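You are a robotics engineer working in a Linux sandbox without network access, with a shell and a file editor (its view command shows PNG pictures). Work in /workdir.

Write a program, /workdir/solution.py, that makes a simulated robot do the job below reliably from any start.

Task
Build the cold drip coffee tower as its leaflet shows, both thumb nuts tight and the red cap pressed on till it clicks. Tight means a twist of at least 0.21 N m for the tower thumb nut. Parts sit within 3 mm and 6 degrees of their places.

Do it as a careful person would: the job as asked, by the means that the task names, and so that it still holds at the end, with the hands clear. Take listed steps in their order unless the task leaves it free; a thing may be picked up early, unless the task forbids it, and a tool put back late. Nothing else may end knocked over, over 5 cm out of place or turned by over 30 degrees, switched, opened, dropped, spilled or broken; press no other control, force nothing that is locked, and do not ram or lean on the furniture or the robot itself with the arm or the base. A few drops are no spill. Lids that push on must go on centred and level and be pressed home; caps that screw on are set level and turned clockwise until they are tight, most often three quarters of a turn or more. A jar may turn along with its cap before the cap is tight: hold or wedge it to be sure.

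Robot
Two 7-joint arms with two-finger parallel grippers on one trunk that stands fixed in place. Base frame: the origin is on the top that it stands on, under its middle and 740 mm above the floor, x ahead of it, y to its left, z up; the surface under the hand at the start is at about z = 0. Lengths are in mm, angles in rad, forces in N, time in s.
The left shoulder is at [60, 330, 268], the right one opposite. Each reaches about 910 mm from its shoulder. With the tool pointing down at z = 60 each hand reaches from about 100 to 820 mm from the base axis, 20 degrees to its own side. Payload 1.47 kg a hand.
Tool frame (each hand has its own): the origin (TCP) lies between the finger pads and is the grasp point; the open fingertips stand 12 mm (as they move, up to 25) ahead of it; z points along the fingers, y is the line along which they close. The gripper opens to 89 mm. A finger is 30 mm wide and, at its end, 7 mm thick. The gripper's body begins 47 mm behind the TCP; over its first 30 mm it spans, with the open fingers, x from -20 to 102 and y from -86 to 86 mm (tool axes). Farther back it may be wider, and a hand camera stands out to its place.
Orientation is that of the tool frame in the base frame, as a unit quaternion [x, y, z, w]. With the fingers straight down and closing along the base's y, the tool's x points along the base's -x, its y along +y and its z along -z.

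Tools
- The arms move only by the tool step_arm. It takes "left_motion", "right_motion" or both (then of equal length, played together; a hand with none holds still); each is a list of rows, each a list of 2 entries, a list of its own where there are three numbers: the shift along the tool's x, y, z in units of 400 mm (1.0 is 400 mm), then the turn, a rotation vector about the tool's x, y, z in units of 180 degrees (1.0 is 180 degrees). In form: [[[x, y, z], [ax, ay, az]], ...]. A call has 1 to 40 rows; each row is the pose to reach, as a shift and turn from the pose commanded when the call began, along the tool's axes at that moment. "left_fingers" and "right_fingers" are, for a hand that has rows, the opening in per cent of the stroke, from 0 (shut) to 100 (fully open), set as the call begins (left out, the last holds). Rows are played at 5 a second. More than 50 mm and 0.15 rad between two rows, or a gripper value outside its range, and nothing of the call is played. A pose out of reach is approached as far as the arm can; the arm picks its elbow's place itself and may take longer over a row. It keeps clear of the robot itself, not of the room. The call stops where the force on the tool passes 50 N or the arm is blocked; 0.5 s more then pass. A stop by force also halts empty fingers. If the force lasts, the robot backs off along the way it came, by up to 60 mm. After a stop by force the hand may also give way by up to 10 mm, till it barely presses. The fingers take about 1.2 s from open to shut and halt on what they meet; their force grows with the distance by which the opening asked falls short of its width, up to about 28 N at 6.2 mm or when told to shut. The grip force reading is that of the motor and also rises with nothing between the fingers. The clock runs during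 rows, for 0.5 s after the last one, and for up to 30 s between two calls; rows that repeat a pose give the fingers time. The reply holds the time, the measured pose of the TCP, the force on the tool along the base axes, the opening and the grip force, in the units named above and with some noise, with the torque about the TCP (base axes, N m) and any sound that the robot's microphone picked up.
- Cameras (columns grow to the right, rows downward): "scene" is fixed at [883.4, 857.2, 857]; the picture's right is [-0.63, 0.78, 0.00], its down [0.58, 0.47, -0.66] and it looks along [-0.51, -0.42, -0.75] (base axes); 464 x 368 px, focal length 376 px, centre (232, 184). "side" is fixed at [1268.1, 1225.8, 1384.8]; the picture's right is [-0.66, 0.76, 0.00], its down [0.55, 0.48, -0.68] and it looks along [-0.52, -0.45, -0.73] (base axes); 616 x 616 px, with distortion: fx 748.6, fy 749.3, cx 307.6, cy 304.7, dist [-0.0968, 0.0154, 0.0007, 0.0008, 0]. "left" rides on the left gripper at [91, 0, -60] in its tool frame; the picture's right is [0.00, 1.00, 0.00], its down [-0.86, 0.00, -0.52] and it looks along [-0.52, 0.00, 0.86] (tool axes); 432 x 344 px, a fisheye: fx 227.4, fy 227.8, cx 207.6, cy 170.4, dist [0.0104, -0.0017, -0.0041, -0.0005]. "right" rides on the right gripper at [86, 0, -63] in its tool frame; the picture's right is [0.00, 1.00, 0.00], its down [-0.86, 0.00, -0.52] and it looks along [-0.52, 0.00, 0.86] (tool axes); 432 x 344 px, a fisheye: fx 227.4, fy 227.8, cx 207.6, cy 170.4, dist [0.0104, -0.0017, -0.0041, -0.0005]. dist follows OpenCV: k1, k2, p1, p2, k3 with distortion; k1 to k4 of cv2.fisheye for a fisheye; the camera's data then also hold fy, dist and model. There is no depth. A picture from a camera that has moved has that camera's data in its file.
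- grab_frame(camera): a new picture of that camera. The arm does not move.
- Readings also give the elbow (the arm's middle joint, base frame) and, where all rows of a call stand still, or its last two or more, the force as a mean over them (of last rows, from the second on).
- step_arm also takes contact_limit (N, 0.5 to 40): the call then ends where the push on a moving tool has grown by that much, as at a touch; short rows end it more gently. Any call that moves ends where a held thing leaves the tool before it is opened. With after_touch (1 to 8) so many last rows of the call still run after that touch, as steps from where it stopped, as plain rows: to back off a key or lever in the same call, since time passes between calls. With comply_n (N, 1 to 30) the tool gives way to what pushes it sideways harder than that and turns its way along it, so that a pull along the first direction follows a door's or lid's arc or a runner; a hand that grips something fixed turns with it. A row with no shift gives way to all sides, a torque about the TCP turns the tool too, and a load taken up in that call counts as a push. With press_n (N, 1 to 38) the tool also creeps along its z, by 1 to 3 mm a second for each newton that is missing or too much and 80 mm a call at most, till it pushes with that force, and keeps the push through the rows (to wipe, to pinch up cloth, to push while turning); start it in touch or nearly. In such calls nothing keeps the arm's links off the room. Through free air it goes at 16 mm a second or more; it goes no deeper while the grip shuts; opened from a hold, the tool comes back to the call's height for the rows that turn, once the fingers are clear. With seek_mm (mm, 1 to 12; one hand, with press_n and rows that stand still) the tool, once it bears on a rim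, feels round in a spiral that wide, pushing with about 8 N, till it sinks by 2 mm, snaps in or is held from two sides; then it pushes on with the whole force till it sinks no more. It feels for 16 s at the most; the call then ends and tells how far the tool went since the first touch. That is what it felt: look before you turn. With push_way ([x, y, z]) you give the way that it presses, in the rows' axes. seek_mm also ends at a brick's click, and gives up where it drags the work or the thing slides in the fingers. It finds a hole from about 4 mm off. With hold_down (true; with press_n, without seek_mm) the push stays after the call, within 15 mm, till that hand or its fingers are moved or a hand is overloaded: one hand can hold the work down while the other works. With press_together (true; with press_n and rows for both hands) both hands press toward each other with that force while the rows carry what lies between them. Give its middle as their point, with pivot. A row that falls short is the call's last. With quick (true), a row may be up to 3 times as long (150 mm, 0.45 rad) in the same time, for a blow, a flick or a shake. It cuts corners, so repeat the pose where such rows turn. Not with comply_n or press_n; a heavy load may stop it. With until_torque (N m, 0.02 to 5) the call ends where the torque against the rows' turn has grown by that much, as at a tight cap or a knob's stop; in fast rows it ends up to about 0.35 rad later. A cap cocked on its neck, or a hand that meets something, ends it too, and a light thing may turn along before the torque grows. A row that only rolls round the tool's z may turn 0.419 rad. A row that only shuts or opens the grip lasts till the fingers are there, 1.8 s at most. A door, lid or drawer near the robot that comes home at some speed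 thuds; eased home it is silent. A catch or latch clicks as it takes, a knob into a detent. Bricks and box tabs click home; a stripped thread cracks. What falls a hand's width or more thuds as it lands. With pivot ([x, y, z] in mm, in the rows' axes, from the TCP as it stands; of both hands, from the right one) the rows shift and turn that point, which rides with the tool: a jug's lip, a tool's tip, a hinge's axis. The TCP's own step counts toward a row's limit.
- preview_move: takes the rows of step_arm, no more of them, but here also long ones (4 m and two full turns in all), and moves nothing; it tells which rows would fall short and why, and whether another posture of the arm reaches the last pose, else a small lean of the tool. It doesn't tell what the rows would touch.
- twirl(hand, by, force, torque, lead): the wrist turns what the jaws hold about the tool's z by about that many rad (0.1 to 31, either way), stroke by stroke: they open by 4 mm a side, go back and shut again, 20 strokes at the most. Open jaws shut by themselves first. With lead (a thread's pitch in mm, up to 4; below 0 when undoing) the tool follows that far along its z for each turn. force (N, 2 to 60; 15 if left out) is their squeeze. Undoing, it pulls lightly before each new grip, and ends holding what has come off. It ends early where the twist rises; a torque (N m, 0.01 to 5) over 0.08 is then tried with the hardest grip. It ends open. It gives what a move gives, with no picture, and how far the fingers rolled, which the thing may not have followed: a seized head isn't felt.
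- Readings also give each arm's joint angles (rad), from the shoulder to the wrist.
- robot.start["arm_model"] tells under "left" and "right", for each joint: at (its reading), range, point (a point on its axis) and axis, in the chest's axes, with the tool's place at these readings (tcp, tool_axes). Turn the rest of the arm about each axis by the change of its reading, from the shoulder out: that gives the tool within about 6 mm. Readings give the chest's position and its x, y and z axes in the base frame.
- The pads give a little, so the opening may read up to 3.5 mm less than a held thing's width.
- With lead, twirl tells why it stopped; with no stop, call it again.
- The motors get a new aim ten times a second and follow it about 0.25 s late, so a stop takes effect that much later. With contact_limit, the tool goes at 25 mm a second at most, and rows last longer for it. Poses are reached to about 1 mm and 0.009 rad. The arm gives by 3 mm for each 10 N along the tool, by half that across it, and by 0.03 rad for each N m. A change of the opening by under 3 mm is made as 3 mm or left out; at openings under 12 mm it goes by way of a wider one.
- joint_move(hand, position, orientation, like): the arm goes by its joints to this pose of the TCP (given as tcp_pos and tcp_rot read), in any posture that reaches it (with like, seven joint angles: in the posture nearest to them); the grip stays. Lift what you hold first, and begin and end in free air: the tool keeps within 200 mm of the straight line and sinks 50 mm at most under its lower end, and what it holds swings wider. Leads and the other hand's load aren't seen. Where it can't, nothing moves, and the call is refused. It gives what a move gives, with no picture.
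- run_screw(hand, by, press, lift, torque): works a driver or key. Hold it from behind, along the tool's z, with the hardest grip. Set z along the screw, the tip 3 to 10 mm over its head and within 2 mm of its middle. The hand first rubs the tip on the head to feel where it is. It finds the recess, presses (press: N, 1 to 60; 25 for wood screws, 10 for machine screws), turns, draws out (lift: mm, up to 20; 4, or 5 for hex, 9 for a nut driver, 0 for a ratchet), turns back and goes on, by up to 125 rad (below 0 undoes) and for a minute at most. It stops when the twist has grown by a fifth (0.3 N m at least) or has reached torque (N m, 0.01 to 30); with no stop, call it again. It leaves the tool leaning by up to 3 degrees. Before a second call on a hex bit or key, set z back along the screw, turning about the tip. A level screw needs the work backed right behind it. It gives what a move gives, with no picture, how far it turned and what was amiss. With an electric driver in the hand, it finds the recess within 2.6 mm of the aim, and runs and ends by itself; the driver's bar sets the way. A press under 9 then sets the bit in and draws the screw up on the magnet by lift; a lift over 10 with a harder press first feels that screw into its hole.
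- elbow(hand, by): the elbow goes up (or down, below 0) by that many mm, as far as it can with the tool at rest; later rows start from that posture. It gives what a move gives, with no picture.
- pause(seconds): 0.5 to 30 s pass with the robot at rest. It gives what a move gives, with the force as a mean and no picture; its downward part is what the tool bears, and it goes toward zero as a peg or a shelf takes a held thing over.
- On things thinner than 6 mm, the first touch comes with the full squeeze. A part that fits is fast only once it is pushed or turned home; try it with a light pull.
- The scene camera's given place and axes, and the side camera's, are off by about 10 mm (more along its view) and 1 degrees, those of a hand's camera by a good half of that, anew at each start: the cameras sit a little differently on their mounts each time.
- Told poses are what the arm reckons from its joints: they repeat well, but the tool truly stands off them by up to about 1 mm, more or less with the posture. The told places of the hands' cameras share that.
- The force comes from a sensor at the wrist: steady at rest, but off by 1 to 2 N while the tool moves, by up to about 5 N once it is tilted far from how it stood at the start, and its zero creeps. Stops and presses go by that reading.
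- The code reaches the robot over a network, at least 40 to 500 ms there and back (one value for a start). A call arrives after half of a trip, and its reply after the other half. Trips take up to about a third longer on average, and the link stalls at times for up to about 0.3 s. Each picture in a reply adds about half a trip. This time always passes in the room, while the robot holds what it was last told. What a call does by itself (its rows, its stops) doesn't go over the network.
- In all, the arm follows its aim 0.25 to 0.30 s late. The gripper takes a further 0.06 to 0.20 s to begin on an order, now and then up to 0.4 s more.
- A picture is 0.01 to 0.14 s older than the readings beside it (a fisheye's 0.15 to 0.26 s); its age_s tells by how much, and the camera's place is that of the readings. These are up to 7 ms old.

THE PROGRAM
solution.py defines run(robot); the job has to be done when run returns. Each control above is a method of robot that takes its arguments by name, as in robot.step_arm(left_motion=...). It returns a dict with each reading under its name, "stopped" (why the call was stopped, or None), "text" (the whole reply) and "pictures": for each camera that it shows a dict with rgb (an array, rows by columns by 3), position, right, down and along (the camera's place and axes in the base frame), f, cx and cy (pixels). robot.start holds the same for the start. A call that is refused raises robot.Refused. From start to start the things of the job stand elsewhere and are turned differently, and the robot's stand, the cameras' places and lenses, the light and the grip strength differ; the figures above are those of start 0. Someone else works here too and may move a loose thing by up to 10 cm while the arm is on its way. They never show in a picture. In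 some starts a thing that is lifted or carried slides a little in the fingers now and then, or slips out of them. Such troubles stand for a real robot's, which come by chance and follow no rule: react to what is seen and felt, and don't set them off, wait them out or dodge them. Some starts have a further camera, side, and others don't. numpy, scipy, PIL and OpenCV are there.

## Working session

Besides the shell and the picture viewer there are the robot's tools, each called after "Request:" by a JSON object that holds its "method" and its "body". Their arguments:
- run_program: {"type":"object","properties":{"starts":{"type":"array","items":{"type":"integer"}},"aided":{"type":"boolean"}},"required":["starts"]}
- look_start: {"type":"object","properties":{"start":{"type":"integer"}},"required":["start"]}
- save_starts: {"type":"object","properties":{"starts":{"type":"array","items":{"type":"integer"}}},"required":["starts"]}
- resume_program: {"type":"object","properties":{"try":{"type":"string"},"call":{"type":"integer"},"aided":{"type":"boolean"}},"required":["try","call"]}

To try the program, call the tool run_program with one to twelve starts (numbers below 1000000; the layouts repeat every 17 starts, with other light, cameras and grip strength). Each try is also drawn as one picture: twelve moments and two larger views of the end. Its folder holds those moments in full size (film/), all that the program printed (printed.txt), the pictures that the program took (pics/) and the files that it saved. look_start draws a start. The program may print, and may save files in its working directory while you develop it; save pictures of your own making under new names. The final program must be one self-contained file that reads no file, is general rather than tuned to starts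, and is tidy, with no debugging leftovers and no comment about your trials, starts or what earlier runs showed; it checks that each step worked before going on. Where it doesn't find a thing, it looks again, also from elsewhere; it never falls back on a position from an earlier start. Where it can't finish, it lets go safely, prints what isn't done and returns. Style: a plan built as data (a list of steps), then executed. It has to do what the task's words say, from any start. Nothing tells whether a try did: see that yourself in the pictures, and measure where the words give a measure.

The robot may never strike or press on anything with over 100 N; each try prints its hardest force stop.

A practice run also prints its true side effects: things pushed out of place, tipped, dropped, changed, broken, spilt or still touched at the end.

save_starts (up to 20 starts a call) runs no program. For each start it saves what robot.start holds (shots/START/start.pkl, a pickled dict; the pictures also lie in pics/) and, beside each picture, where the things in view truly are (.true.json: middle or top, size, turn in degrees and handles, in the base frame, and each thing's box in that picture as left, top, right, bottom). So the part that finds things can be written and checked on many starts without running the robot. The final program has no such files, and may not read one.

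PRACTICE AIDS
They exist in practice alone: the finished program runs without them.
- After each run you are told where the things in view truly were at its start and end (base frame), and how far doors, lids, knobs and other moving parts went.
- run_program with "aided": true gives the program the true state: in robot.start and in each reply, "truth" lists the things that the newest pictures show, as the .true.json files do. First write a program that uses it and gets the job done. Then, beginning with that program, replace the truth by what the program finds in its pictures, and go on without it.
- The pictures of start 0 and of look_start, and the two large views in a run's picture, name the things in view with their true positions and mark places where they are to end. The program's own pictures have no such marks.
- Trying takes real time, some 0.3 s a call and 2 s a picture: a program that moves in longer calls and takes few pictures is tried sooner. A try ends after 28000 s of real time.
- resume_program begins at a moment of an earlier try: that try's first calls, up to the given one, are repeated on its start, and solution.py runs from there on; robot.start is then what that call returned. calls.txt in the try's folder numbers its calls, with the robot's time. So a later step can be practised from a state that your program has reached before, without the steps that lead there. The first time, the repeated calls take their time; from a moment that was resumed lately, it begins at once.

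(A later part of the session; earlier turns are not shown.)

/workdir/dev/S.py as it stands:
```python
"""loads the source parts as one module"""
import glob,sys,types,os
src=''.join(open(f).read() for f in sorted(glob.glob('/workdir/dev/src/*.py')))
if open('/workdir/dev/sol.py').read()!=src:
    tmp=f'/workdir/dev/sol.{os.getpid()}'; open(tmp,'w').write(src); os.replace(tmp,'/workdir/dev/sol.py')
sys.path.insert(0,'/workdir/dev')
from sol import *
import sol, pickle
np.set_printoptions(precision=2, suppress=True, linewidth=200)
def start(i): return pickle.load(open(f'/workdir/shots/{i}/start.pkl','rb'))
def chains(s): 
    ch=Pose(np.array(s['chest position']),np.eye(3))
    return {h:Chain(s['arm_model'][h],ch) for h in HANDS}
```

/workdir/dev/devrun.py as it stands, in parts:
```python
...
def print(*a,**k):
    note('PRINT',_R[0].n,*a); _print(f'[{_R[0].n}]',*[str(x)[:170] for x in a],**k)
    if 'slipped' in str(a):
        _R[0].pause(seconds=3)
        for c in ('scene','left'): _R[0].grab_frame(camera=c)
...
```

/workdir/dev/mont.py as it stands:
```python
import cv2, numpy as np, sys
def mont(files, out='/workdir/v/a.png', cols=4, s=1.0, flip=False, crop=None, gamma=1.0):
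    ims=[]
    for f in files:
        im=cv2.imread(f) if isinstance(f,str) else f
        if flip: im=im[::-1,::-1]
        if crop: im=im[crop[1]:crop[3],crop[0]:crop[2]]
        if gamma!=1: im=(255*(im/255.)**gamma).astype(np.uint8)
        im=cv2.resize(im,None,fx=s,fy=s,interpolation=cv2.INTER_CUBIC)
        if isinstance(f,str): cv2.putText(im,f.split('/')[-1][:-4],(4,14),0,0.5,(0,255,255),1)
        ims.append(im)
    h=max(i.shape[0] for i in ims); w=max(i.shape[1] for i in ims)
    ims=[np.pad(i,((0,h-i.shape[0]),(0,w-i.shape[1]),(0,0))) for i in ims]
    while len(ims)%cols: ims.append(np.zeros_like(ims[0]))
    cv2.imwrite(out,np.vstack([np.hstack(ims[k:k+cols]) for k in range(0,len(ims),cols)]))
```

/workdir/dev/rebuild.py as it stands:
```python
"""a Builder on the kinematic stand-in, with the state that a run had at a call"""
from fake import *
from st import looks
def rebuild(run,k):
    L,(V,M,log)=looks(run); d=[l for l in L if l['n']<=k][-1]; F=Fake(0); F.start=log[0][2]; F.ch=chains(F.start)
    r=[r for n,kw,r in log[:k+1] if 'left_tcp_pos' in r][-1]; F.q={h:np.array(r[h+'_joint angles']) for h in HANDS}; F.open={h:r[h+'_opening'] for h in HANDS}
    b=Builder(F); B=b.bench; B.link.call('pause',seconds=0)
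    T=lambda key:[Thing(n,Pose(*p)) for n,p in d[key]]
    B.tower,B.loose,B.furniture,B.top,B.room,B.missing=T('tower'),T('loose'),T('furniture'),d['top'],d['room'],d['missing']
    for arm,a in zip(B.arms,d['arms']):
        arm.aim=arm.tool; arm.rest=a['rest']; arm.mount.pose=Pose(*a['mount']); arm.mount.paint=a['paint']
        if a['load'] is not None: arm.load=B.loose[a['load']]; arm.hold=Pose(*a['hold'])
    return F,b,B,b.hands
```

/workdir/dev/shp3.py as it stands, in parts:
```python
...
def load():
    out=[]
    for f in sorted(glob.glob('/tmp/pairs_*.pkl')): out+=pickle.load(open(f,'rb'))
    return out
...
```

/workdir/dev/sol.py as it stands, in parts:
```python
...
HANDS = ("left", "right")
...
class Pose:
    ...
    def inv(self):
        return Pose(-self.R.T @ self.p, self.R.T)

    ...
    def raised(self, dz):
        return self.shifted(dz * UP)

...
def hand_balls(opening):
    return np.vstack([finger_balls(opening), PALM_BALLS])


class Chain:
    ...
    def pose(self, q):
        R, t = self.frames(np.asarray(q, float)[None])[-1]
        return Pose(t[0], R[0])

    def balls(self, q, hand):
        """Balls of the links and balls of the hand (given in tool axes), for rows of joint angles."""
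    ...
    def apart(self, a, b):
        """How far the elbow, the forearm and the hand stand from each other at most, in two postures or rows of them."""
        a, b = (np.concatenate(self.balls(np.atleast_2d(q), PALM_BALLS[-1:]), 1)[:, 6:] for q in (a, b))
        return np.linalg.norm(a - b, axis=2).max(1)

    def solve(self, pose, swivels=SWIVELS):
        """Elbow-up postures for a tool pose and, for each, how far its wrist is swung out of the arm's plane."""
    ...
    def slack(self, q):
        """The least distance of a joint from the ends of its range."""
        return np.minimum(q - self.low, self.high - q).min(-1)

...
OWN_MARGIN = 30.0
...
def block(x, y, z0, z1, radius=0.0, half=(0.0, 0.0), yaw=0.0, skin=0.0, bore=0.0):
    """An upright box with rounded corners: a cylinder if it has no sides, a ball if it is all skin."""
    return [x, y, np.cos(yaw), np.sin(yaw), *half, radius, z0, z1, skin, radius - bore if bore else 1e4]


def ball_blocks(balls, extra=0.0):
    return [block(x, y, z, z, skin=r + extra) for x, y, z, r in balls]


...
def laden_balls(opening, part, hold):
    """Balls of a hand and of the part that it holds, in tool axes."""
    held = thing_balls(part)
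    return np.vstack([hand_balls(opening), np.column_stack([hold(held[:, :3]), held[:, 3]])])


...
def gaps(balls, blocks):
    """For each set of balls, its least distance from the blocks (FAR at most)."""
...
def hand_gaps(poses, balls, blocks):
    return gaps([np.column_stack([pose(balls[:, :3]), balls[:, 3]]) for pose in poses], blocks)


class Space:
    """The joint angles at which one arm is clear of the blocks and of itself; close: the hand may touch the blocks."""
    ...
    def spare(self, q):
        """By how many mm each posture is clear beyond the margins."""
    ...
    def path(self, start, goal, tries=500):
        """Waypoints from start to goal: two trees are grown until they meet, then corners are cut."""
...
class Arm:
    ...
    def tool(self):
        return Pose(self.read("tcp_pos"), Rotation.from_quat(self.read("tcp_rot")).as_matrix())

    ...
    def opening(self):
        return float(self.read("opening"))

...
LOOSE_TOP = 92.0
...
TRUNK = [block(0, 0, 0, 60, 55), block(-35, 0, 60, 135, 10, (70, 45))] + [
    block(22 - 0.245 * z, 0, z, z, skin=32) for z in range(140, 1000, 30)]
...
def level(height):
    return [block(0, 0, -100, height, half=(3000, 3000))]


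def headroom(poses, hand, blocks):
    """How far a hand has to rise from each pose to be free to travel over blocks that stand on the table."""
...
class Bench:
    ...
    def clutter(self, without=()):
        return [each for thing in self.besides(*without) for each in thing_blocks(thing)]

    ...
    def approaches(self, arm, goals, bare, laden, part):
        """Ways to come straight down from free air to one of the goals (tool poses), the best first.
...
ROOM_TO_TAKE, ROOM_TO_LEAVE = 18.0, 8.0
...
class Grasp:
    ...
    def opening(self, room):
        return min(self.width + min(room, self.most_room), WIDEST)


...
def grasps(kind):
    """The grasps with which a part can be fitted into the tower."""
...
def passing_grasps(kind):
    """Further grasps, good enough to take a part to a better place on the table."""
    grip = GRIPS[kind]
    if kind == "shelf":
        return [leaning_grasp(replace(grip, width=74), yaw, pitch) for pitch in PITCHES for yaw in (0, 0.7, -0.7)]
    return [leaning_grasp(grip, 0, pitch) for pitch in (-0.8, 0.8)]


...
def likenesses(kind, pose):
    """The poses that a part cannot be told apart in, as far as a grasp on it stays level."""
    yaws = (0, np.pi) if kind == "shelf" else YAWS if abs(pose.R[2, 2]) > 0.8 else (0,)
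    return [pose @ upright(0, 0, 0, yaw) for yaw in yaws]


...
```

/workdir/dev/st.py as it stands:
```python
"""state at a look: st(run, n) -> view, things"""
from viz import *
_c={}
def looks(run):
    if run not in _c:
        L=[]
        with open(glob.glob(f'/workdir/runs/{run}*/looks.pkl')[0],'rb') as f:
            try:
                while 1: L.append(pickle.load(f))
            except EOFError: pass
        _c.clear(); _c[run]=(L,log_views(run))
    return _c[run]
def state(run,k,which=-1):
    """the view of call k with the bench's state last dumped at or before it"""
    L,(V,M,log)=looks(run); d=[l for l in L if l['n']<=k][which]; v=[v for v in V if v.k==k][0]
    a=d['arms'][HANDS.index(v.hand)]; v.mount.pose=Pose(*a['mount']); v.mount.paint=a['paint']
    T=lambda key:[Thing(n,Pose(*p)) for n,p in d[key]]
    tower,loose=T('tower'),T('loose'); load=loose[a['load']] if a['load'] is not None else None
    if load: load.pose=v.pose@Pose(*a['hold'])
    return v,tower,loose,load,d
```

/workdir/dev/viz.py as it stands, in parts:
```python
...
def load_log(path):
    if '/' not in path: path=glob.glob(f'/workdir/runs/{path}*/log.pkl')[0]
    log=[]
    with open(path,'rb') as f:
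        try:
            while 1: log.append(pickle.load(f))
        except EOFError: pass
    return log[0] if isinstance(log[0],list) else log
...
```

```bash
cd /workdir/dev && python lg.py 029_start194 222 240 q | cut -c1-260; python lg.py 029_start194 28 60 q | cut -c1-260; python lg.py 029_start192 214 240 q | cut -c1-260
```

```text
222 451s step_ l 3x [0. 0. 0.] fingers=32.5 | [493.4, 287.9, 190.5] F [-0.3, 0.7, 0.7] o 29.5   [0.5, -0.08, -0.4, 2.24, -0.03, 0.97, -0.61]
223 453s step_ l 5x [  0.4   0.1 -25. ] | [492.8, 288.1, 215.2] F [0.0, 0.9, 0.9] o 29.5   [0.5, -0.11, -0.4, 2.2, -0.04, 1.04, -0.6]
224 pic left
225 464s step_ l 2x [  0.6   0.1 -40. ] | [493.5, 288.3, 255.4] F [0.0, 0.9, 0.8] o 29.5   [0.5, -0.15, -0.38, 2.11, -0.05, 1.16, -0.59]
226 466s joint l like [0.09, -0.17, -0.28, 1.93, -0.04, 1.37, -0.39] got [0.091, -0.173, -0.274, 1.936, -0.042, 1.368, -0.382] | [482.3, 418.7, 327.5] F [-0.6, 0.9, 0.6] o 29.5   
227 467s joint l like [-0.31, -0.2, -0.17, 1.76, -0.03, 1.58, -0.19] got [-0.312, -0.201, -0.175, 1.756, -0.024, 1.58, -0.187] | [420.3, 531.0, 400.5] F [-0.5, 1.4, 0.9] o 29.5   
228 469s joint l like [-0.72, -0.22, -0.06, 1.58, -0.01, 1.79, 0.01] got [-0.703, -0.225, -0.082, 1.58, -0.012, 1.787, 0.014] | [324.4, 602.6, 468.1] F [-0.1, 1.3, 0.4] o 29.5   
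229 492s joint r like [-0.64, -0.14, 0.16, 1.46, -0.02, 1.55, -0.23] got [-0.627, -0.145, 0.145, 1.468, -0.014, 1.545, -0.225] | [470.7, -543.7, 507.2] F [0.0, -0.1, 0.2] o 88.8   
230 494s joint r like [-0.25, -0.06, 0.29, 1.35, -0.04, 1.3, -0.45] got [-0.344, -0.063, 0.384, 1.347, -0.028, 1.309, -0.457] | [595.3, -308.5, 561.4] F [-0.2, 0.0, 0.1] o 88.8   
231 495s joint r like [0.14, 0.01, 0.43, 1.24, -0.05, 1.05, -0.67] got [-0.054, 0.005, 0.62, 1.255, -0.047, 1.049, -0.675] | [563.0, -21.7, 629.2] F [-0.3, 0.0, -0.2] o 88.8   
232 497s joint r like [0.61, 0.09, 0.54, 1.17, -0.0, 0.89, -1.03] got [0.586, 0.094, 0.565, 1.164, -0.01, 0.897, -1.03] | [334.6, 230.9, 669.0] F [0.0, 0.0, 0.0] o 88.8   
233 499s joint r like [1.08, 0.17, 0.65, 1.1, 0.05, 0.72, -1.39] got [1.051, 0.162, 0.679, 1.108, 0.038, 0.723, -1.379] | [3.1, 312.9, 713.5] F [0.4, -0.3, 0.8] o 88.8   
234 joint_move REFUSED it found no way there; nothing moved
235 530s joint r like [0.67, 0.07, 0.56, 1.18, 0.03, 0.92, -1.13] got [0.757, 0.068, 0.454, 1.183, 0.044, 0.918, -1.14] | [283.2, 245.0, 666.6] F [0.0, 0.0, 0.0] o 88.8   
236 532s joint r like [0.29, -0.02, 0.43, 1.26, 0.01, 1.11, -0.88] got [0.503, -0.016, 0.225, 1.257, 0.002, 1.11, -0.871] | [489.0, 54.1, 626.2] F [-0.1, -0.4, -0.1] o 88.8   
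237 534s joint r like [-0.1, -0.11, 0.31, 1.33, 0.0, 1.3, -0.63] got [-0.066, -0.11, 0.286, 1.335, -0.003, 1.302, -0.621] | [568.0, -208.6, 593.1] F [-0.2, -0.4, -0.2] o 88.8   
238 536s joint r like [-0.56, -0.16, 0.17, 1.45, 0.0, 1.55, -0.31] got [-0.529, -0.173, 0.134, 1.464, -0.002, 1.541, -0.314] | [483.7, -501.6, 522.0] F [-0.3, -0.2, -0.3] o 88.8   
239 537s joint r like [-1.03, -0.22, 0.02, 1.57, 0.0, 1.79, -0.0] got [-1.033, -0.227, 0.023, 1.578, 0.003, 1.791, -0.007] | [262.5, -649.7, 468.5] F [-0.2, -0.5, 0.3] o 88.8   
28 72s joint r like [-1.0, -0.22, 0.0, 1.58, 0.0, 1.79, -0.0] got [-1.028, -0.222, 0.023, 1.574, 0.003, 1.791, -0.002] | [265.0, -650.1, 468.0] F [-0.2, 0.2, 0.1] o 88.8   
29 75s joint l like [-0.48, -0.31, 0.01, 1.73, 0.0, 1.72, -1.18] got [-0.466, -0.312, -0.003, 1.726, -0.005, 1.726, -1.171] | [382.4, 494.9, 446.1] F [0.3, 0.5, -0.2] o 88.8   
30 77s joint l like [-0.8, -0.22, -0.0, 1.58, -0.0, 1.79, 0.0] got [-0.721, -0.225, -0.065, 1.578, -0.014, 1.787, 0.014] | [324.4, 602.9, 468.6] F [0.1, 0.6, 0.1] o 88.8   
31 89s joint l like [-0.34, -0.17, -0.34, 1.68, -0.32, 1.48, 0.19] got [-0.347, -0.171, -0.339, 1.679, -0.319, 1.485, 0.19] | [357.3, 680.1, 434.8] F [-0.3, 0.4, 0.3] o 88.8   
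32 90s joint l like [0.03, -0.12, -0.62, 1.78, -0.62, 1.18, 0.37] got [-0.005, -0.113, -0.583, 1.78, -0.613, 1.182, 0.365] | [423.8, 719.1, 413.9] F [-0.5, 0.2, 0.2] o 88.8   
33 92s joint l like [0.41, -0.06, -0.89, 1.88, -0.92, 0.88, 0.55] got [0.34, -0.061, -0.824, 1.885, -0.923, 0.874, 0.553] | [515.9, 702.1, 399.7] F [-0.2, 0.5, 0.2] o 88.8   
34 94s joint l like [0.79, -0.01, -1.17, 1.98, -1.23, 0.58, 0.73] got [0.368, -0.007, -0.75, 1.984, -1.225, 0.571, 0.728] | [605.9, 620.5, 375.2] F [0.1, 0.0, 0.3] o 88.8   
35 96s joint l like [1.17, 0.05, -1.45, 2.08, -1.53, 0.27, 0.91] got [1.145, 0.017, -1.41, 2.086, -1.539, 0.3, 0.897] | [652.4, 490.0, 331.1] F [-0.2, 0.7, 0.4] o 88.8   
36 98s joint l like [1.55, 0.1, -1.72, 2.19, -1.83, -0.03, 1.09] got [1.529, 0.117, -1.712, 2.18, -1.843, -0.045, 1.101] | [629.5, 349.7, 269.9] F [0.3, 0.6, 0.8] o 88.8   
37 99s joint l like [1.92, 0.15, -2.0, 2.29, -2.14, -0.33, 1.26] got [1.874, 0.195, -1.981, 2.318, -2.0, -0.365, 1.131] | [537.2, 246.9, 209.4] F [-0.3, 0.0, 0.5] o 88.8   
38 101s joint l like [2.3, 0.21, -2.28, 2.39, -2.44, -0.64, 1.44] got [2.154, 0.264, -2.161, 2.402, -2.351, -0.677, 1.358] | [403.9, 204.1, 170.8] F [-0.6, 0.9, 0.2] o 88.8   
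39 102s joint l like [2.68, 0.26, -2.55, 2.49, -2.74, -0.94, 1.62] got [2.506, 0.309, -2.417, 2.503, -2.676, -0.96, 1.538] | [268.5, 224.9, 164.9] F [-0.1, 0.4, -0.3] o 88.8   
40 104s joint l like [2.8, 0.48, -2.62, 2.63, -2.78, -0.99, 1.71] got [2.635, 0.541, -2.522, 2.644, -2.7, -1.025, 1.588] | [218.9, 242.0, 168.6] F [-0.2, 0.5, 0.1] o 88.8   
41 105s joint l like [2.92, 0.7, -2.69, 2.77, -2.81, -1.04, 1.79] got [2.583, 0.846, -2.543, 2.801, -2.655, -1.14, 1.48] | [174.2, 259.6, 166.8] F [-0.2, 0.6, 0.0] o 88.8   
42 106s joint l like [2.92, 0.7, -2.69, 2.77, -2.81, -1.04, 1.79] got [2.583, 0.843, -2.541, 2.8, -2.655, -1.138, 1.48] | [174.5, 259.6, 166.9] F [-0.2, 0.7, 0.1] o 88.8   
43 107s joint l like [2.92, 0.7, -2.69, 2.77, -2.81, -1.04, 1.79] got [2.583, 0.843, -2.541, 2.8, -2.655, -1.138, 1.48] | [174.5, 259.6, 166.9] F [-0.2, 0.6, 0.2] o 88.8   
44 116s joint l like [2.4, 0.71, -2.21, 2.77, -1.86, -1.14, 1.23] got [2.358, 0.747, -2.176, 2.766, -1.845, -1.183, 1.213] | [244.4, 90.5, 172.0] F [-0.5, 1.0, -0.1] o 88.8   
45 118s joint l like [2.21, 0.57, -1.87, 2.73, -1.07, -1.14, 0.97] got [2.213, 0.562, -1.873, 2.733, -1.079, -1.136, 0.963] | [348.2, -9.6, 235.9] F [-0.2, 0.3, 0.3] o 88.8   
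46 119s joint l like [2.03, 0.44, -1.54, 2.7, -0.28, -1.14, 0.72] got [2.037, 0.48, -1.562, 2.698, -0.305, -1.145, 0.766] | [458.3, 1.4, 312.4] F [-0.8, 0.7, 0.3] o 88.8   
47 121s joint l like [1.85, 0.3, -1.2, 2.67, 0.51, -1.14, 0.46] got [1.806, 0.267, -1.155, 2.665, 0.515, -1.15, 0.422] | [521.7, 109.7, 341.3] F [0.0, 0.6, 0.4] o 88.8   
48 123s joint l like [1.66, 0.16, -0.87, 2.64, 1.3, -1.14, 0.21] got [1.613, 0.155, -0.82, 2.637, 1.288, -1.152, 0.202] | [490.2, 239.0, 294.8] F [-0.6, 0.6, 0.4] o 88.8   
49 125s joint l like [1.48, 0.03, -0.53, 2.6, 2.09, -1.14, -0.05] got [1.506, 0.024, -0.562, 2.608, 2.082, -1.143, -0.045] | [359.5, 298.2, 212.1] F [-0.8, 0.3, 0.5] o 88.8   
50 127s joint l like [1.29, -0.11, -0.2, 2.57, 2.88, -1.14, -0.3] got [1.299, -0.112, -0.194, 2.574, 2.873, -1.143, -0.293] | [174.0, 249.4, 164.7] F [-0.2, 0.8, -0.5] o 88.8   
51 128s step_ l 3x [0. 0. 0.] fingers=85.6 | [174.4, 249.2, 164.8] F [0.0, 0.5, -0.1] o 76.0   [1.3, -0.11, -0.2, 2.57, 2.88, -1.14, -0.3]
52 pic left
53 131s step_ l 6x [-27.4  -2.   55.8] | [173.0, 252.7, 102.6] F [-0.2, 0.6, 0.1] o 76.0   [1.29, 0.06, -0.18, 2.62, 2.88, -0.92, -0.26]
54 pic left
55 135s step_ l 12x [-27.9   0.4  50.7] contact_limit=8.0 | [173.4, 251.9, 44.8] F [-0.1, 0.7, -0.2] o 76.0   [1.27, 0.27, -0.16, 2.61, 2.88, -0.73, -0.23]
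56 138s step_ l 8x [0. 0. 0.] fingers=0.0 | [173.4, 251.9, 45.0] F [-0.2, 0.5, 0.1] o 58.0   [1.27, 0.27, -0.16, 2.61, 2.88, -0.73, -0.23]
57 pic left
58 140s step_ l 3x [  9.6  -0.  -17.6] | [173.3, 251.8, 65.0] F [-0.2, 0.2, -0.6] o 58.0   [1.26, 0.2, -0.16, 2.62, 2.88, -0.8, -0.25]
59 146s step_ l 22x [-38.5 308.7 -55.7] | [481.7, 191.6, 95.4] F [-0.3, -0.1, 0.1] o 58.0   [0.8, 0.51, -0.17, 1.9, 2.54, -0.78, -1.23]
60 150s step_ l 16x [41.8 10.1 32.2] | [524.9, 222.3, 86.6] F [-0.2, 0.6, -0.7] o 58.0   [0.67, 0.48, -0.15, 1.94, 2.44, -0.62, -1.46]
214 pic right
215 430s step_ r 7x [ 0.1  0.9 89.1] | [304.2, -9.4, 108.5] F [-0.3, 0.0, 0.6] o 39.7   [-0.51, -0.2, 1.43, 2.44, 0.28, 0.75, 1.75]
216 pic right
217 433s step_ r 8x [-0.  0. 36.] contact_limit=8.0 | [303.6, -9.2, 72.6] F [-0.4, 0.1, 0.5] o 39.7   [-0.91, -0.22, 1.85, 2.47, 0.36, 0.64, 1.7]
218 435s step_ r 5x [0. 0. 0.] fingers=0.0 | [303.5, -9.4, 72.6] F [-0.5, 0.0, 0.6] o 21.8   [-0.91, -0.22, 1.85, 2.47, 0.36, 0.64, 1.7]
219 pic right
220 437s step_ r 3x [ -0.   0. -20.] | [304.8, -9.1, 92.9] F [-0.1, -0.3, -0.4] o 21.8   [-0.72, -0.13, 1.64, 2.46, 0.2, 0.68, 1.82]
221 442s step_ r 7x [  -0.    0. -105.] | [303.7, -9.6, 197.8] F [-0.4, 0.3, -0.6] o 21.8   [-0.22, -0.4, 1.06, 2.32, 0.39, 1.07, 1.65]
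222 443s joint r like [-0.29, -0.2, 1.17, 2.07, 0.43, 1.44, 1.89] got [-0.251, -0.188, 1.138, 2.072, 0.426, 1.44, 1.895] | [232.5, 25.8, 239.5] F [-0.1, 0.3, -0.6] o 21.8   
223 444s joint r like [-0.35, 0.0, 1.29, 1.82, 0.47, 1.82, 2.13] got [-0.236, 0.003, 1.168, 1.819, 0.468, 1.824, 2.128] | [180.5, 26.9, 325.6] F [-0.2, 0.4, -0.7] o 21.8   
224 joint_move REFUSED it found no way there; nothing moved
225 451s step_ r 22x [ 146.8 -209.    92.7] | [318.5, -52.2, 104.9] F [-0.4, -0.4, -0.9] o 21.8   [-0.53, 0.52, 1.16, 2.2, 0.04, 1.15, 0.95]
226 453s step_ r 2x [20.3  2.5 15.2] | [323.7, -56.7, 80.2] F [0.0, -0.4, -1.0] o 21.8   [-0.5, 0.61, 1.1, 2.18, -0.02, 1.12, 0.92]
227 454s pause r  seconds=0.5 | [323.9, -56.7, 80.4] F [-0.2, -0.4, -0.9] o 21.8   [-0.5, 0.61, 1.1, 2.18, -0.02, 1.12, 0.92]
228 pic right
229 458s step_ r 16x [14.5 -0.2 17.9] contact_limit=4.0 | [324.7, -56.8, 62.1] F [-0.1, -0.3, -1.0] o 21.8 stopped in row 15 (right hand): CONTACT  [-0.46, 0.64, 1.05, 2.18, -0.04, 1.08, 0.92]
230 460s step_ r 3x [0. 0. 0.] fingers=34.7 | [323.7, -57.0, 62.0] F [0.2, -0.2, 0.1] o 30.7   [-0.46, 0.64, 1.05, 2.18, -0.04, 1.08, 0.92]
231 462s step_ r 5x [-15.7   0.1 -19.4] | [324.1, -56.6, 87.3] F [0.0, -0.5, 0.0] o 30.7   [-0.5, 0.58, 1.1, 2.18, 0.0, 1.14, 0.92]
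232 465s step_ r 2x [-34.6   0.3 -42.7] | [324.1, -56.4, 142.3] F [0.1, -0.4, -0.1] o 30.7   [-0.61, 0.48, 1.24, 2.14, 0.09, 1.27, 0.91]
233 466s joint r like [-0.46, 0.25, 1.14, 2.2, 0.19, 1.27, 0.79] got [-0.422, 0.23, 1.094, 2.199, 0.206, 1.276, 0.771] | [297.5, -55.6, 140.8] F [0.2, 0.2, 0.0] o 30.7   
234 467s joint r like [-0.3, 0.02, 1.03, 2.26, 0.29, 1.28, 0.67] got [-0.302, 0.019, 1.033, 2.26, 0.288, 1.276, 0.668] | [275.6, -52.6, 150.2] F [-0.2, 0.7, 0.0] o 30.7   
235 469s joint r like [-0.15, -0.24, 0.93, 2.36, 0.35, 1.18, 0.49] got [-0.119, -0.237, 0.908, 2.356, 0.339, 1.18, 0.494] | [277.2, -50.5, 164.6] F [-0.3, 0.7, 0.3] o 30.7   
236 470s joint r like [0.01, -0.51, 0.83, 2.45, 0.42, 1.09, 0.3] got [0.01, -0.501, 0.826, 2.449, 0.41, 1.087, 0.305] | [280.1, -44.7, 197.9] F [-0.3, 0.1, 0.5] o 30.7   
237 472s step_ r 3x [0. 0. 0.] fingers=45.0 | [280.1, -44.6, 197.7] F [-0.3, 0.1, 0.5] o 39.7   [0.01, -0.5, 0.83, 2.45, 0.41, 1.09, 0.31]
238 pic right
239 474s joint r like [-0.33, -0.41, 0.55, 2.16, 0.27, 1.32, 0.2] got [-0.304, -0.401, 0.529, 2.161, 0.267, 1.316, 0.206] | [421.9, -192.9, 304.8] F [-0.3, -0.3, 0.4] o 39.7   
240 475s joint r like [-0.67, -0.31, 0.28, 1.87, 0.14, 1.56, 0.1] got [-0.634, -0.311, 0.248, 1.866, 0.129, 1.553, 0.11] | [432.8, -441.7, 397.5] F [-0.4, 0.2, 0.7] o 39.7   
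```

```bash
cd /workdir/dev && cat > dbg2.py <<'E'
from rebuild import *
np.set_printoptions(precision=2,suppress=True,linewidth=200)
F,b,B,H=rebuild('029_start194',222)
part=[p for p in B.loose if p.kind=='shelf'][0]; print(part.pose.p,np.degrees(part.pose.yaw),B.room, B.top, [a.rest for a in B.arms])
for grasp in grasps('shelf')+passing_grasps('shelf'):
  for arm in B.arms:
    goals=[pose@grasp.tool for pose in likenesses('shelf',part.pose)]; op=grasp.opening(ROOM_TO_TAKE); bare=hand_balls(op); laden=laden_balls(op,part,grasp.tool.inv())
    chain,blocks,air=arm.chain,B.blocks(arm,[part]),B.air(arm,laden)
    dzs=headroom(goals,laden,B.clutter()+level(LOOSE_TOP))
    gs=[hand_gaps([g.raised(z) for z in np.arange(0,dz+12,12)],bare,blocks).min() for g,dz in zip(goals,dzs)]
    sp=[]
    for g,dz in zip(goals,dzs):
        t,s=chain.solve(g.raised(dz)); sp.append(air.spare(t).max() if len(t) else -99)
    W=B.approaches(arm,goals,bare,laden,part)
    print(arm.side,grasp.width,round(grasp.tool.R[2,0],2),round(grasp.tool.yaw,1),'dz',dzs,'gap',np.round(gs).astype(int),'spare',np.round(sp).astype(int),len(W),W and (round(W[0].cost,1),W[0].top))
E
python dbg2.py
```

```text
[-15.53 167.65  -0.01] 35.79903417812447 [[np.float64(-724.3580480882846), np.float64(1232.3579870531285), np.float64(0.7071067811865476), np.float64(0.7071067811865475), 3000, 1000, 0.0, 0, 2000, 0.0, 10000.0]] [242.0, 265.99993896484375, np.float64(0.7071067811865476), np.float64(0.7071067811865475), 726.90576171875, 401.63665771484375, 0.0, 0, 0, 0.0, 10000.0] [array([-0.72, -0.23, -0.07,  1.58, -0.01,  1.79,  0.01]), array([-1.03, -0.22,  0.02,  1.57,  0.  ,  1.79, -0.  ])]
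left 16.5 0.0 3.0 dz [125. 125.] gap [60 20] spare [6 6] 3 (np.float64(2.3), array([-2.72, -0.94, -0.84,  2.79,  2.44, -1.2 , -2.55]))
right 16.5 0.0 3.0 dz [125. 125.] gap [23  6] spare [ -4 -10] 0 []
left 16.5 0.0 0.2 dz [125. 125.] gap [60  0] spare [-26   6] 0 []
right 16.5 0.0 0.2 dz [125. 125.] gap [-9  0] spare [-26   6] 0 []
left 74 0.0 0.0 dz [125. 125.] gap [35 32] spare [-1  6] 2 (np.float64(2.2), array([-2.8 , -0.91, -0.93,  2.76,  2.38, -1.17, -2.51]))
right 74 0.0 0.0 dz [125. 125.] gap [-15  28] spare [-29   6] 6 (np.float64(1.0), array([ 1.08,  0.26,  0.68,  2.03, -0.21,  0.91, -1.9 ]))
left 74 0.0 0.7 dz [125. 125.] gap [47 -4] spare [-19   2] 0 []
right 74 0.0 0.7 dz [125. 125.] gap [-2 -4] spare [-19   2] 0 []
left 74 0.0 -0.7 dz [125. 125.] gap [20 20] spare [6 6] 1 (np.float64(2.3), array([-2.8 , -0.91, -0.93,  2.76,  2.38, -1.17, -0.07]))
right 74 0.0 -0.7 dz [125. 125.] gap [20 20] spare [6 6] 12 (np.float64(1.1), array([ 1.08,  0.26,  0.68,  2.03, -0.21,  0.91, -1.2 ]))
left 74 0.25 -0.0 dz [125. 125.] gap [23 48] spare [6 6] 4 (np.float64(1.8), array([-2.63, -0.53, -1.21,  2.55,  2.6 , -1.14,  0.36]))
right 74 0.25 -0.0 dz [125. 125.] gap [4 0] spare [-13 -55] 0 []
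left 74 0.25 0.7 dz [125. 125.] gap [18 23] spare [3 2] 1 (np.float64(3.0), array([-2.55, -1.06, -1.21,  2.58,  2.39, -1.37,  1.32]))
right 74 0.25 0.7 dz [125. 125.] gap [18  9] spare [  4 -47] 4 (np.float64(1.7), array([ 0.4 ,  1.2 ,  1.72,  2.17, -1.42,  1.41,  1.29]))
left 74 0.25 -0.7 dz [125. 125.] gap [22 18] spare [6 2] 6 (np.float64(1.9), array([-2.57, -0.61, -1.06,  2.66,  2.46, -1.18, -0.04]))
right 74 0.25 -0.7 dz [125. 125.] gap [22 11] spare [  6 -27] 4 (np.float64(2.3), array([-1.73, -0.98, -2.21,  1.19,  2.2 , -1.5 , -0.74]))
left 74 -0.25 -0.0 dz [125. 125.] gap [49 19] spare [-12   6] 2 (np.float64(2.2), array([-2.47, -0.84, -1.22,  2.59,  2.42, -1.31, -2.49]))
right 74 -0.25 -0.0 dz [125. 125.] gap [-17  19] spare [-55   6] 2 (np.float64(1.6), array([ 0.56,  1.14,  1.68,  2.04, -1.37,  1.57, -1.15]))
left 74 -0.25 0.7 dz [125. 125.] gap [ 60 -24] spare [-38 -17] 0 []
right 74 -0.25 0.7 dz [125. 125.] gap [-21 -24] spare [-47 -17] 0 []
left 74 -0.25 -0.7 dz [125. 125.] gap [18 22] spare [2 6] 5 (np.float64(2.4), array([ 2.79, -0.23, -0.38,  2.59,  2.82, -0.97,  2.56]))
right 74 -0.25 -0.7 dz [125. 125.] gap [11 22] spare [-28   6] 4 (np.float64(1.6), array([ 0.8 ,  0.59,  1.21,  1.9 , -0.81,  1.28, -0.73]))
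left 74 0.48 -0.0 dz [125. 125.] gap [15 60] spare [  6 -12] 0 []
right 74 0.48 -0.0 dz [125. 125.] gap [ 15 -26] spare [ -9 -96] 0 []
left 74 0.48 0.7 dz [125. 125.] gap [-1 47] spare [-37 -25] 0 []
right 74 0.48 0.7 dz [125. 125.] gap [ -1 -11] spare [-37 -96] 0 []
left 74 0.48 -0.7 dz [125. 125.] gap [23 17] spare [ 6 -3] 4 (np.float64(3.5), array([ 1.51, -0.27, -0.28,  2.75, -2.66, -0.93,  0.82]))
right 74 0.48 -0.7 dz [125. 125.] gap [23 -4] spare [-12 -29] 0 []
left 74 -0.48 -0.0 dz [125. 125.] gap [60 15] spare [-15   6] 5 (np.float64(1.4), array([-1.4 ,  0.56, -2.69,  2.74,  0.03,  1.38, -0.45]))
right 74 -0.48 -0.0 dz [125. 125.] gap [-26  15] spare [-96  -1] 2 (np.float64(2.5), array([-0.4 , -1.37,  1.41,  1.65, -2.  , -1.26,  0.45]))
left 74 -0.48 0.7 dz [125. 125.] gap [ 60 -32] spare [-45 -37] 0 []
right 74 -0.48 0.7 dz [125. 125.] gap [-27 -32] spare [-81 -37] 0 []
left 74 -0.48 -0.7 dz [125. 125.] gap [17 23] spare [-3  6] 6 (np.float64(1.9), array([ 2.58, -0.7 , -0.13,  2.86, -0.41,  1.38, -0.55]))
right 74 -0.48 -0.7 dz [125. 125.] gap [-4 23] spare [-29 -12] 0 []
```

```bash
cd /workdir/dev && grep -n "sight_load" ../runs/029_start188/notes.txt | head -3; cat > refus.py <<'E'
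"""joint_moves: refused or off their posture, against my model's clearances"""
from viz import *
import glob,os
np.set_printoptions(precision=2,suppress=True,linewidth=200)
rows=[]
for run in sorted(sum((glob.glob(f'/workdir/runs/{p}*') for p in sys.argv[1:]),[])):
    run=os.path.basename(run)
    try: log=load_log(run)
    except Exception as e: continue
    ch=chains(log[0][2]); last=log[0][2]
    for k,(n,kw,r) in enumerate(log):
        if n=='joint_move' and 'like' in kw:
            h=kw['hand']; o=HANDS[h=='left']; c=ch[h]; q=np.array(kw['like']); q0=np.array(last[h+'_joint angles']); hand=hand_balls(last[h+'_opening'])
            Q=np.linspace(q0,q,6); links,hb=c.balls(Q,hand); ol,oh=ch[o].balls(np.array([last[o+'_joint angles']]),hand_balls(88))
            allb=np.concatenate([links[:,2:],hb],1); x,y,z=ch[o].shoulder
            tr=gaps(allb,TRUNK); ot=gaps(allb,ball_blocks(ol[0])+ball_blocks(oh[0])+[block(x,y,0,z,52)]); own=Space(c,hand,[block(9e3,0,0,1)],close=True).spare(Q)+OWN_MARGIN
            ref='refused' in r; off=0 if ref else c.apart(np.array(r[h+'_joint angles']),q)[0]
            rows.append((run,k,h[0],ref,round(off),round(tr.min()),round(tr[-1]),round(ot.min()),round(own.min()),round(own[-1]),round(c.slack(q),2),q))
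        if 'left_tcp_pos' in r: last=r
print(len(rows)); print('run call hand refused off | trunk(min,end) other own(min,end) slack')
for r in rows:
    if r[3] or r[4]>25: print(*r)
ok=[r for r in rows if not r[3]]
print('accepted trunk',sorted(r[5] for r in ok)[:15],'other',sorted(r[7] for r in ok)[:15],'own',sorted(r[8] for r in ok)[:15])
pickle.dump(rows,open('/tmp/jm.pkl','wb'))
E
python refus.py 026 027 028 029
```

```text
7:   78 sight_load 0.29 hold [-0.5 -0.1 46.3] tilt 1.0 err [-0.1 -0.2 23.7] true z 20.0 tilt 0
11:   85 sight_load 0.29 hold [ 0.2 -0.  54.2] tilt 1.3 err [ 0.2 -0.2 14.6] true z 0.0 tilt 0
15:   116 sight_load 0.61 hold [-0.5  0.1 46.5] tilt 0.3 err [1.3 0.6 1.5] true z 42.0 tilt 0
3353
run call hand refused off | trunk(min,end) other own(min,end) slack
028_start174 69 l False 30 41 60 60 60 60 0.22 [ 2.14 -1.03 -0.79  2.84 -0.7   1.25  1.86]
028_start175 698 l False 29 60 60 60 60 60 1.14 [ 1.12 -0.1  -1.51  1.92  0.11  1.65  0.73]
028_start179 102 l False 31 60 60 60 60 60 0.31 [-0.69 -0.88  0.49  2.74  0.39  1.24  0.42]
028_start186 482 l False 181 60 60 60 60 60 0.37 [ 0.18  0.67 -0.94  1.96 -0.21 -1.21 -0.5 ]
028_start186 594 l False 27 60 60 60 60 60 0.21 [ 0.9  -0.73 -0.44  2.3   1.67 -0.18 -2.45]
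029_start188 60 l False 28 60 60 60 60 60 0.33 [ 2.65  0.76 -2.61  2.68  0.39  1.18  1.74]
029_start191 103 l False 30 59 59 60 60 60 0.22 [ 2.14 -1.02 -0.8   2.84 -0.7   1.25  1.87]
029_start192 224 r True 0 60 60 60 60 60 0.93 [-0.37 -0.19  1.44  1.8   0.19  1.37  1.72]
029_start194 40 l False 28 60 60 60 60 60 0.18 [ 2.8   0.48 -2.62  2.63 -2.78 -0.99  1.71]
029_start194 41 l False 78 60 60 60 28 28 0.06 [ 2.92  0.7  -2.69  2.77 -2.81 -1.04  1.79]
029_start194 42 l False 77 60 60 60 24 28 0.06 [ 2.92  0.7  -2.69  2.77 -2.81 -1.04  1.79]
029_start194 43 l False 77 60 60 60 25 28 0.06 [ 2.92  0.7  -2.69  2.77 -2.81 -1.04  1.79]
029_start194 234 r True 0 59 59 54 60 60 1.05 [ 1.11  0.08  0.77  1.1  -0.02  1.13 -1.26]
029_start201 162 l False 26 60 60 60 60 60 0.38 [ 1.07 -1.   -0.67  2.68 -0.57  1.38  1.32]
accepted trunk [13, 14, 16, 17, 17, 19, 20, 22, 22, 29, 30, 30, 30, 31, 31] other [24, 28, 28, 28, 28, 29, 32, 33, 33, 35, 35, 36, 36, 36, 37] own [21, 24, 25, 25, 28, 29, 29, 30, 30, 31, 31, 33, 34, 34, 35]
```

```bash
cd /workdir/dev && python lg.py 028_start186 478 488 q | cut -c1-260; python - <<'E'
import pickle,numpy as np,glob
for i in (7,2,13):
    d=pickle.load(open(f'/workdir/dev/lay/{i}.pkl','rb')); print(i,np.round(d['table'],1),[(k,np.round(p[:2]).tolist()) for k,p,y in d['things']][:4], d['leaflet'])
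for i in range(17):
    d=pickle.load(open(f'/workdir/dev/lay/{i}.pkl','rb')); cx,cy,w,h,a=d['table']
    R=np.array([[np.cos(a),np.sin(a)],[-np.sin(a),np.cos(a)]]); f=lambda p:np.round(R@(np.array(p[:2])-[cx,cy])).astype(int).tolist()
    print(i,round(np.degrees(a)),round(w),round(h),'robot',f([0,0]),'leaf',f(d['leaflet'][0]),*[f(p) for k,p,y in d['things']])
E
```

```text
478 898s joint l like [1.41, 0.74, -2.38, 2.28, -2.25, -1.28, 0.63] got [1.361, 0.768, -2.356, 2.278, -2.231, -1.314, 0.604] | [373.1, 410.0, 303.5] F [0.1, -0.5, 0.0] o 40.2   
479 900s joint l like [1.12, 0.68, -2.25, 2.07, -1.82, -1.2, 0.58] got [1.1, 0.696, -2.244, 2.07, -1.808, -1.215, 0.581] | [486.6, 481.2, 396.9] F [0.7, -1.0, 0.0] o 40.2   
480 901s joint l like [0.81, 0.68, -1.81, 2.03, -1.28, -1.2, 0.22] got [0.796, 0.682, -1.81, 2.025, -1.285, -1.21, 0.227] | [601.0, 473.2, 391.8] F [0.7, -1.1, -0.2] o 40.2   
481 902s joint l like [0.49, 0.68, -1.38, 2.0, -0.74, -1.2, -0.14] got [0.475, 0.63, -1.332, 2.0, -0.763, -1.175, -0.182] | [668.5, 512.0, 404.5] F [1.3, -1.1, -0.5] o 40.2   
482 907s joint l like [0.18, 0.67, -0.94, 1.96, -0.21, -1.21, -0.5] got [-0.941, 0.136, 0.492, 2.009, 2.88, 0.785, 2.122] | [675.8, 605.5, 416.9] F [1.4, -0.8, -0.2] o 40.2   
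483 910s joint l like [-1.05, 0.27, 0.68, 1.95, 2.78, 0.28, 1.01] got [-1.002, 0.253, 0.627, 1.951, 2.761, 0.291, 1.049] | [663.7, 580.2, 273.4] F [0.9, -1.1, 0.3] o 40.2   
484 912s joint l like [-1.16, 0.39, 0.87, 1.89, 2.68, -0.22, -0.1] got [-1.155, 0.387, 0.866, 1.897, 2.635, -0.213, -0.042] | [597.8, 552.9, 182.2] F [0.2, -1.0, 0.2] o 40.2   
485 914s joint l like [-1.27, 0.52, 1.05, 1.83, 2.58, -0.72, -1.2] got [-1.297, 0.545, 1.093, 1.831, 2.543, -0.726, -1.173] | [507.4, 538.5, 154.4] F [0.5, -0.2, 0.0] o 40.2   
486 916s joint l like [-1.39, 0.65, 1.24, 1.77, 2.48, -1.22, -2.31] got [-1.395, 0.665, 1.26, 1.772, 2.468, -1.22, -2.297] | [412.6, 544.9, 181.6] F [0.3, -0.2, -0.4] o 40.2   
487 918s step_ l 5x [0. 0. 0.] fingers=86.0 | [412.5, 545.1, 181.7] F [0.3, -0.2, -0.2] o 76.3   [-1.4, 0.66, 1.26, 1.77, 2.47, -1.22, -2.3]
488 pic left
7 [246.  270.  732.6 396.    0.8] [('base', [531.0, 228.0]), ('carafe', [174.0, 261.0]), ('shelf', [-17.0, 169.0]), ('cup', [272.0, -91.0])] (array([330., 610.,   0.]), np.float64(0.8901179185171081))
2 [188.  360.  724.  392.    1.6] [('base', [303.0, 314.0]), ('carafe', [469.0, 355.0]), ('shelf', [509.0, 41.0]), ('cup', [471.0, 232.0])] (array([ 30., 660.,   0.]), np.float64(1.7802358370342162))
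13 [188.  308.  728.  392.    1.6] [('base', [406.0, 297.0]), ('carafe', [394.0, -118.0]), ('shelf', [195.0, 49.0]), ('cup', [477.0, 130.0])] (array([ 50., 670.,   0.]), np.float64(1.5184364492350666))
0 90 724 392 robot [-360, 188] leaf [330, 168] [34, -144] [-239, -338] [-232, 66] [-181, -168] [-290, -222] [-374, -286] [-21, -297] [61, -281] [368, -119] [-116, -287] [107, -299] [217, -237] [-42, -19] [47, -366] [355, -265]
1 90 724 392 robot [-360, 188] leaf [270, 238] [-50, -162] [19, -47] [-264, -101] [-363, -276] [-417, -187] [-119, -317] [208, -304] [-276, -197] [203, -52] [131, -239] [45, -275] [364, -237] [-84, 25] [65, -342] [264, -207]
2 90 724 392 robot [-360, 188] leaf [300, 158] [-46, -115] [-5, -281] [-319, -321] [-128, -283] [-58, 19] [-413, -198] [-141, -14] [45, -18] [206, -97] [157, -247] [-44, -349] [418, -316] [-296, -225] [346, -109] [344, -185]
3 45 731 400 robot [-463, -16] leaf [308, 143] [-40, 20] [-261, -175] [-280, -15] [-426, -121] [-377, -197] [-203, -331] [-303, -333] [-82, -205] [48, -230] [292, -260] [368, -277] [415, -87] [-124, -288] [170, -53] [44, -334]
4 90 728 396 robot [-364, 192] leaf [406, 142] [-72, -71] [80, -21] [-242, 69] [-327, -92] [0, -258] [-304, -219] [162, -302] [270, -289] [231, -136] [-153, -294] [350, -69] [389, -329] [-212, -140] [102, -325] [156, -73]
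5 90 728 392 robot [-156, 92] leaf [194, 242] [-41, -221] [-156, -272] [-347, -124] [-203, -46] [-250, -238] [-382, -241] [160, -211] [-165, -212] [305, -154] [-108, -55] [432, -99] [78, -58] [-451, -220] [25, 38] [282, -283]
6 90 724 392 robot [-360, 188] leaf [270, 228] [34, -79] [-217, -191] [-173, 100] [-300, -333] [-88, -229] [-180, -91] [-102, -153] [208, -266] [204, -124] [347, -99] [392, -208] [337, -285] [-291, -199] [33, -251] [59, -334]
7 45 733 396 robot [-365, -17] leaf [300, 181] [172, -231] [-57, 45] [-257, 115] [-237, -274] [-141, -216] [-159, 1] [-205, -139] [307, -243] [371, -69] [135, -22] [220, -60] [37, -267] [-55, -147] [-151, -115] [401, -231]
8 90 728 392 robot [-356, 188] leaf [314, 148] [-57, -97] [-216, 39] [-421, -210] [-250, -209] [-43, -280] [-236, -357] [-263, -74] [105, -279] [156, -151] [242, -339] [430, -217] [91, -354] [123, -25] [358, -144] [41, -278]
9 90 724 392 robot [-360, 188] leaf [280, 178] [42, -86] [-68, -322] [-317, -34] [-393, -317] [-227, -149] [-392, -204] [-149, -3] [162, -332] [345, -56] [341, -217] [189, -280] [70, -308] [-97, -109] [183, -127] [327, -300]
10 90 728 392 robot [-60, 92] leaf [240, 252] [-58, -103] [-236, -227] [-248, 141] [-144, -265] [-443, -149] [-369, -302] [36, -279] [279, -230] [195, -76] [120, -204] [-62, -256] [378, -121] [-161, -87] [150, -330] [363, -264]
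11 45 727 396 robot [-461, -17] leaf [324, 132] [-33, 13] [-153, -257] [-263, -17] [-264, -151] [-276, -284] [-431, -227] [-9, -156] [80, -322] [151, -191] [318, -218] [277, -293] [295, -80] [18, -107] [-47, -334] [221, -305]
12 90 728 392 robot [-260, 92] leaf [240, 232] [25, -148] [-361, -138] [-107, 24] [-268, -80] [-256, -306] [-447, -179] [-202, -122] [202, 2] [365, -89] [22, -271] [129, -348] [200, -123] [-142, -118] [336, -305] [194, -299]
13 90 728 392 robot [-308, 188] leaf [362, 138] [-11, -218] [-426, -206] [-259, -7] [-178, -289] [-344, -152] [-313, -278] [-54, -100] [250, -216] [364, -98] [31, -34] [156, -318] [187, -102] [-25, -318] [305, -278] [383, -253]
14 90 728 392 robot [-364, 188] leaf [316, 158] [-68, -98] [-25, -291] [-217, -69] [-266, -222] [-381, -133] [-503, -162] [231, -284] [347, -170] [237, -23] [-151, -326] [100, -93] [267, -205] [-355, -17] [154, -333] [78, -252]
15 90 724 392 robot [-360, 188] leaf [300, 208] [-77, -103] [17, -351] [-341, 41] [-354, -305] [-68, -278] [-213, -183] [139, -178] [96, -292] [133, -39] [162, -276] [348, -211] [289, -305] [-306, -142] [229, -146] [33, -129]
16 90 728 396 robot [-364, 192] leaf [276, 172] [-63, -52] [-19, -302] [-345, -26] [-157, -234] [-264, -263] [-265, -155] [-296, -348] [181, -313] [349, -154] [181, -222] [151, -130] [-55, -223] [-99, -321] [62, -195] [68, -330]
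```

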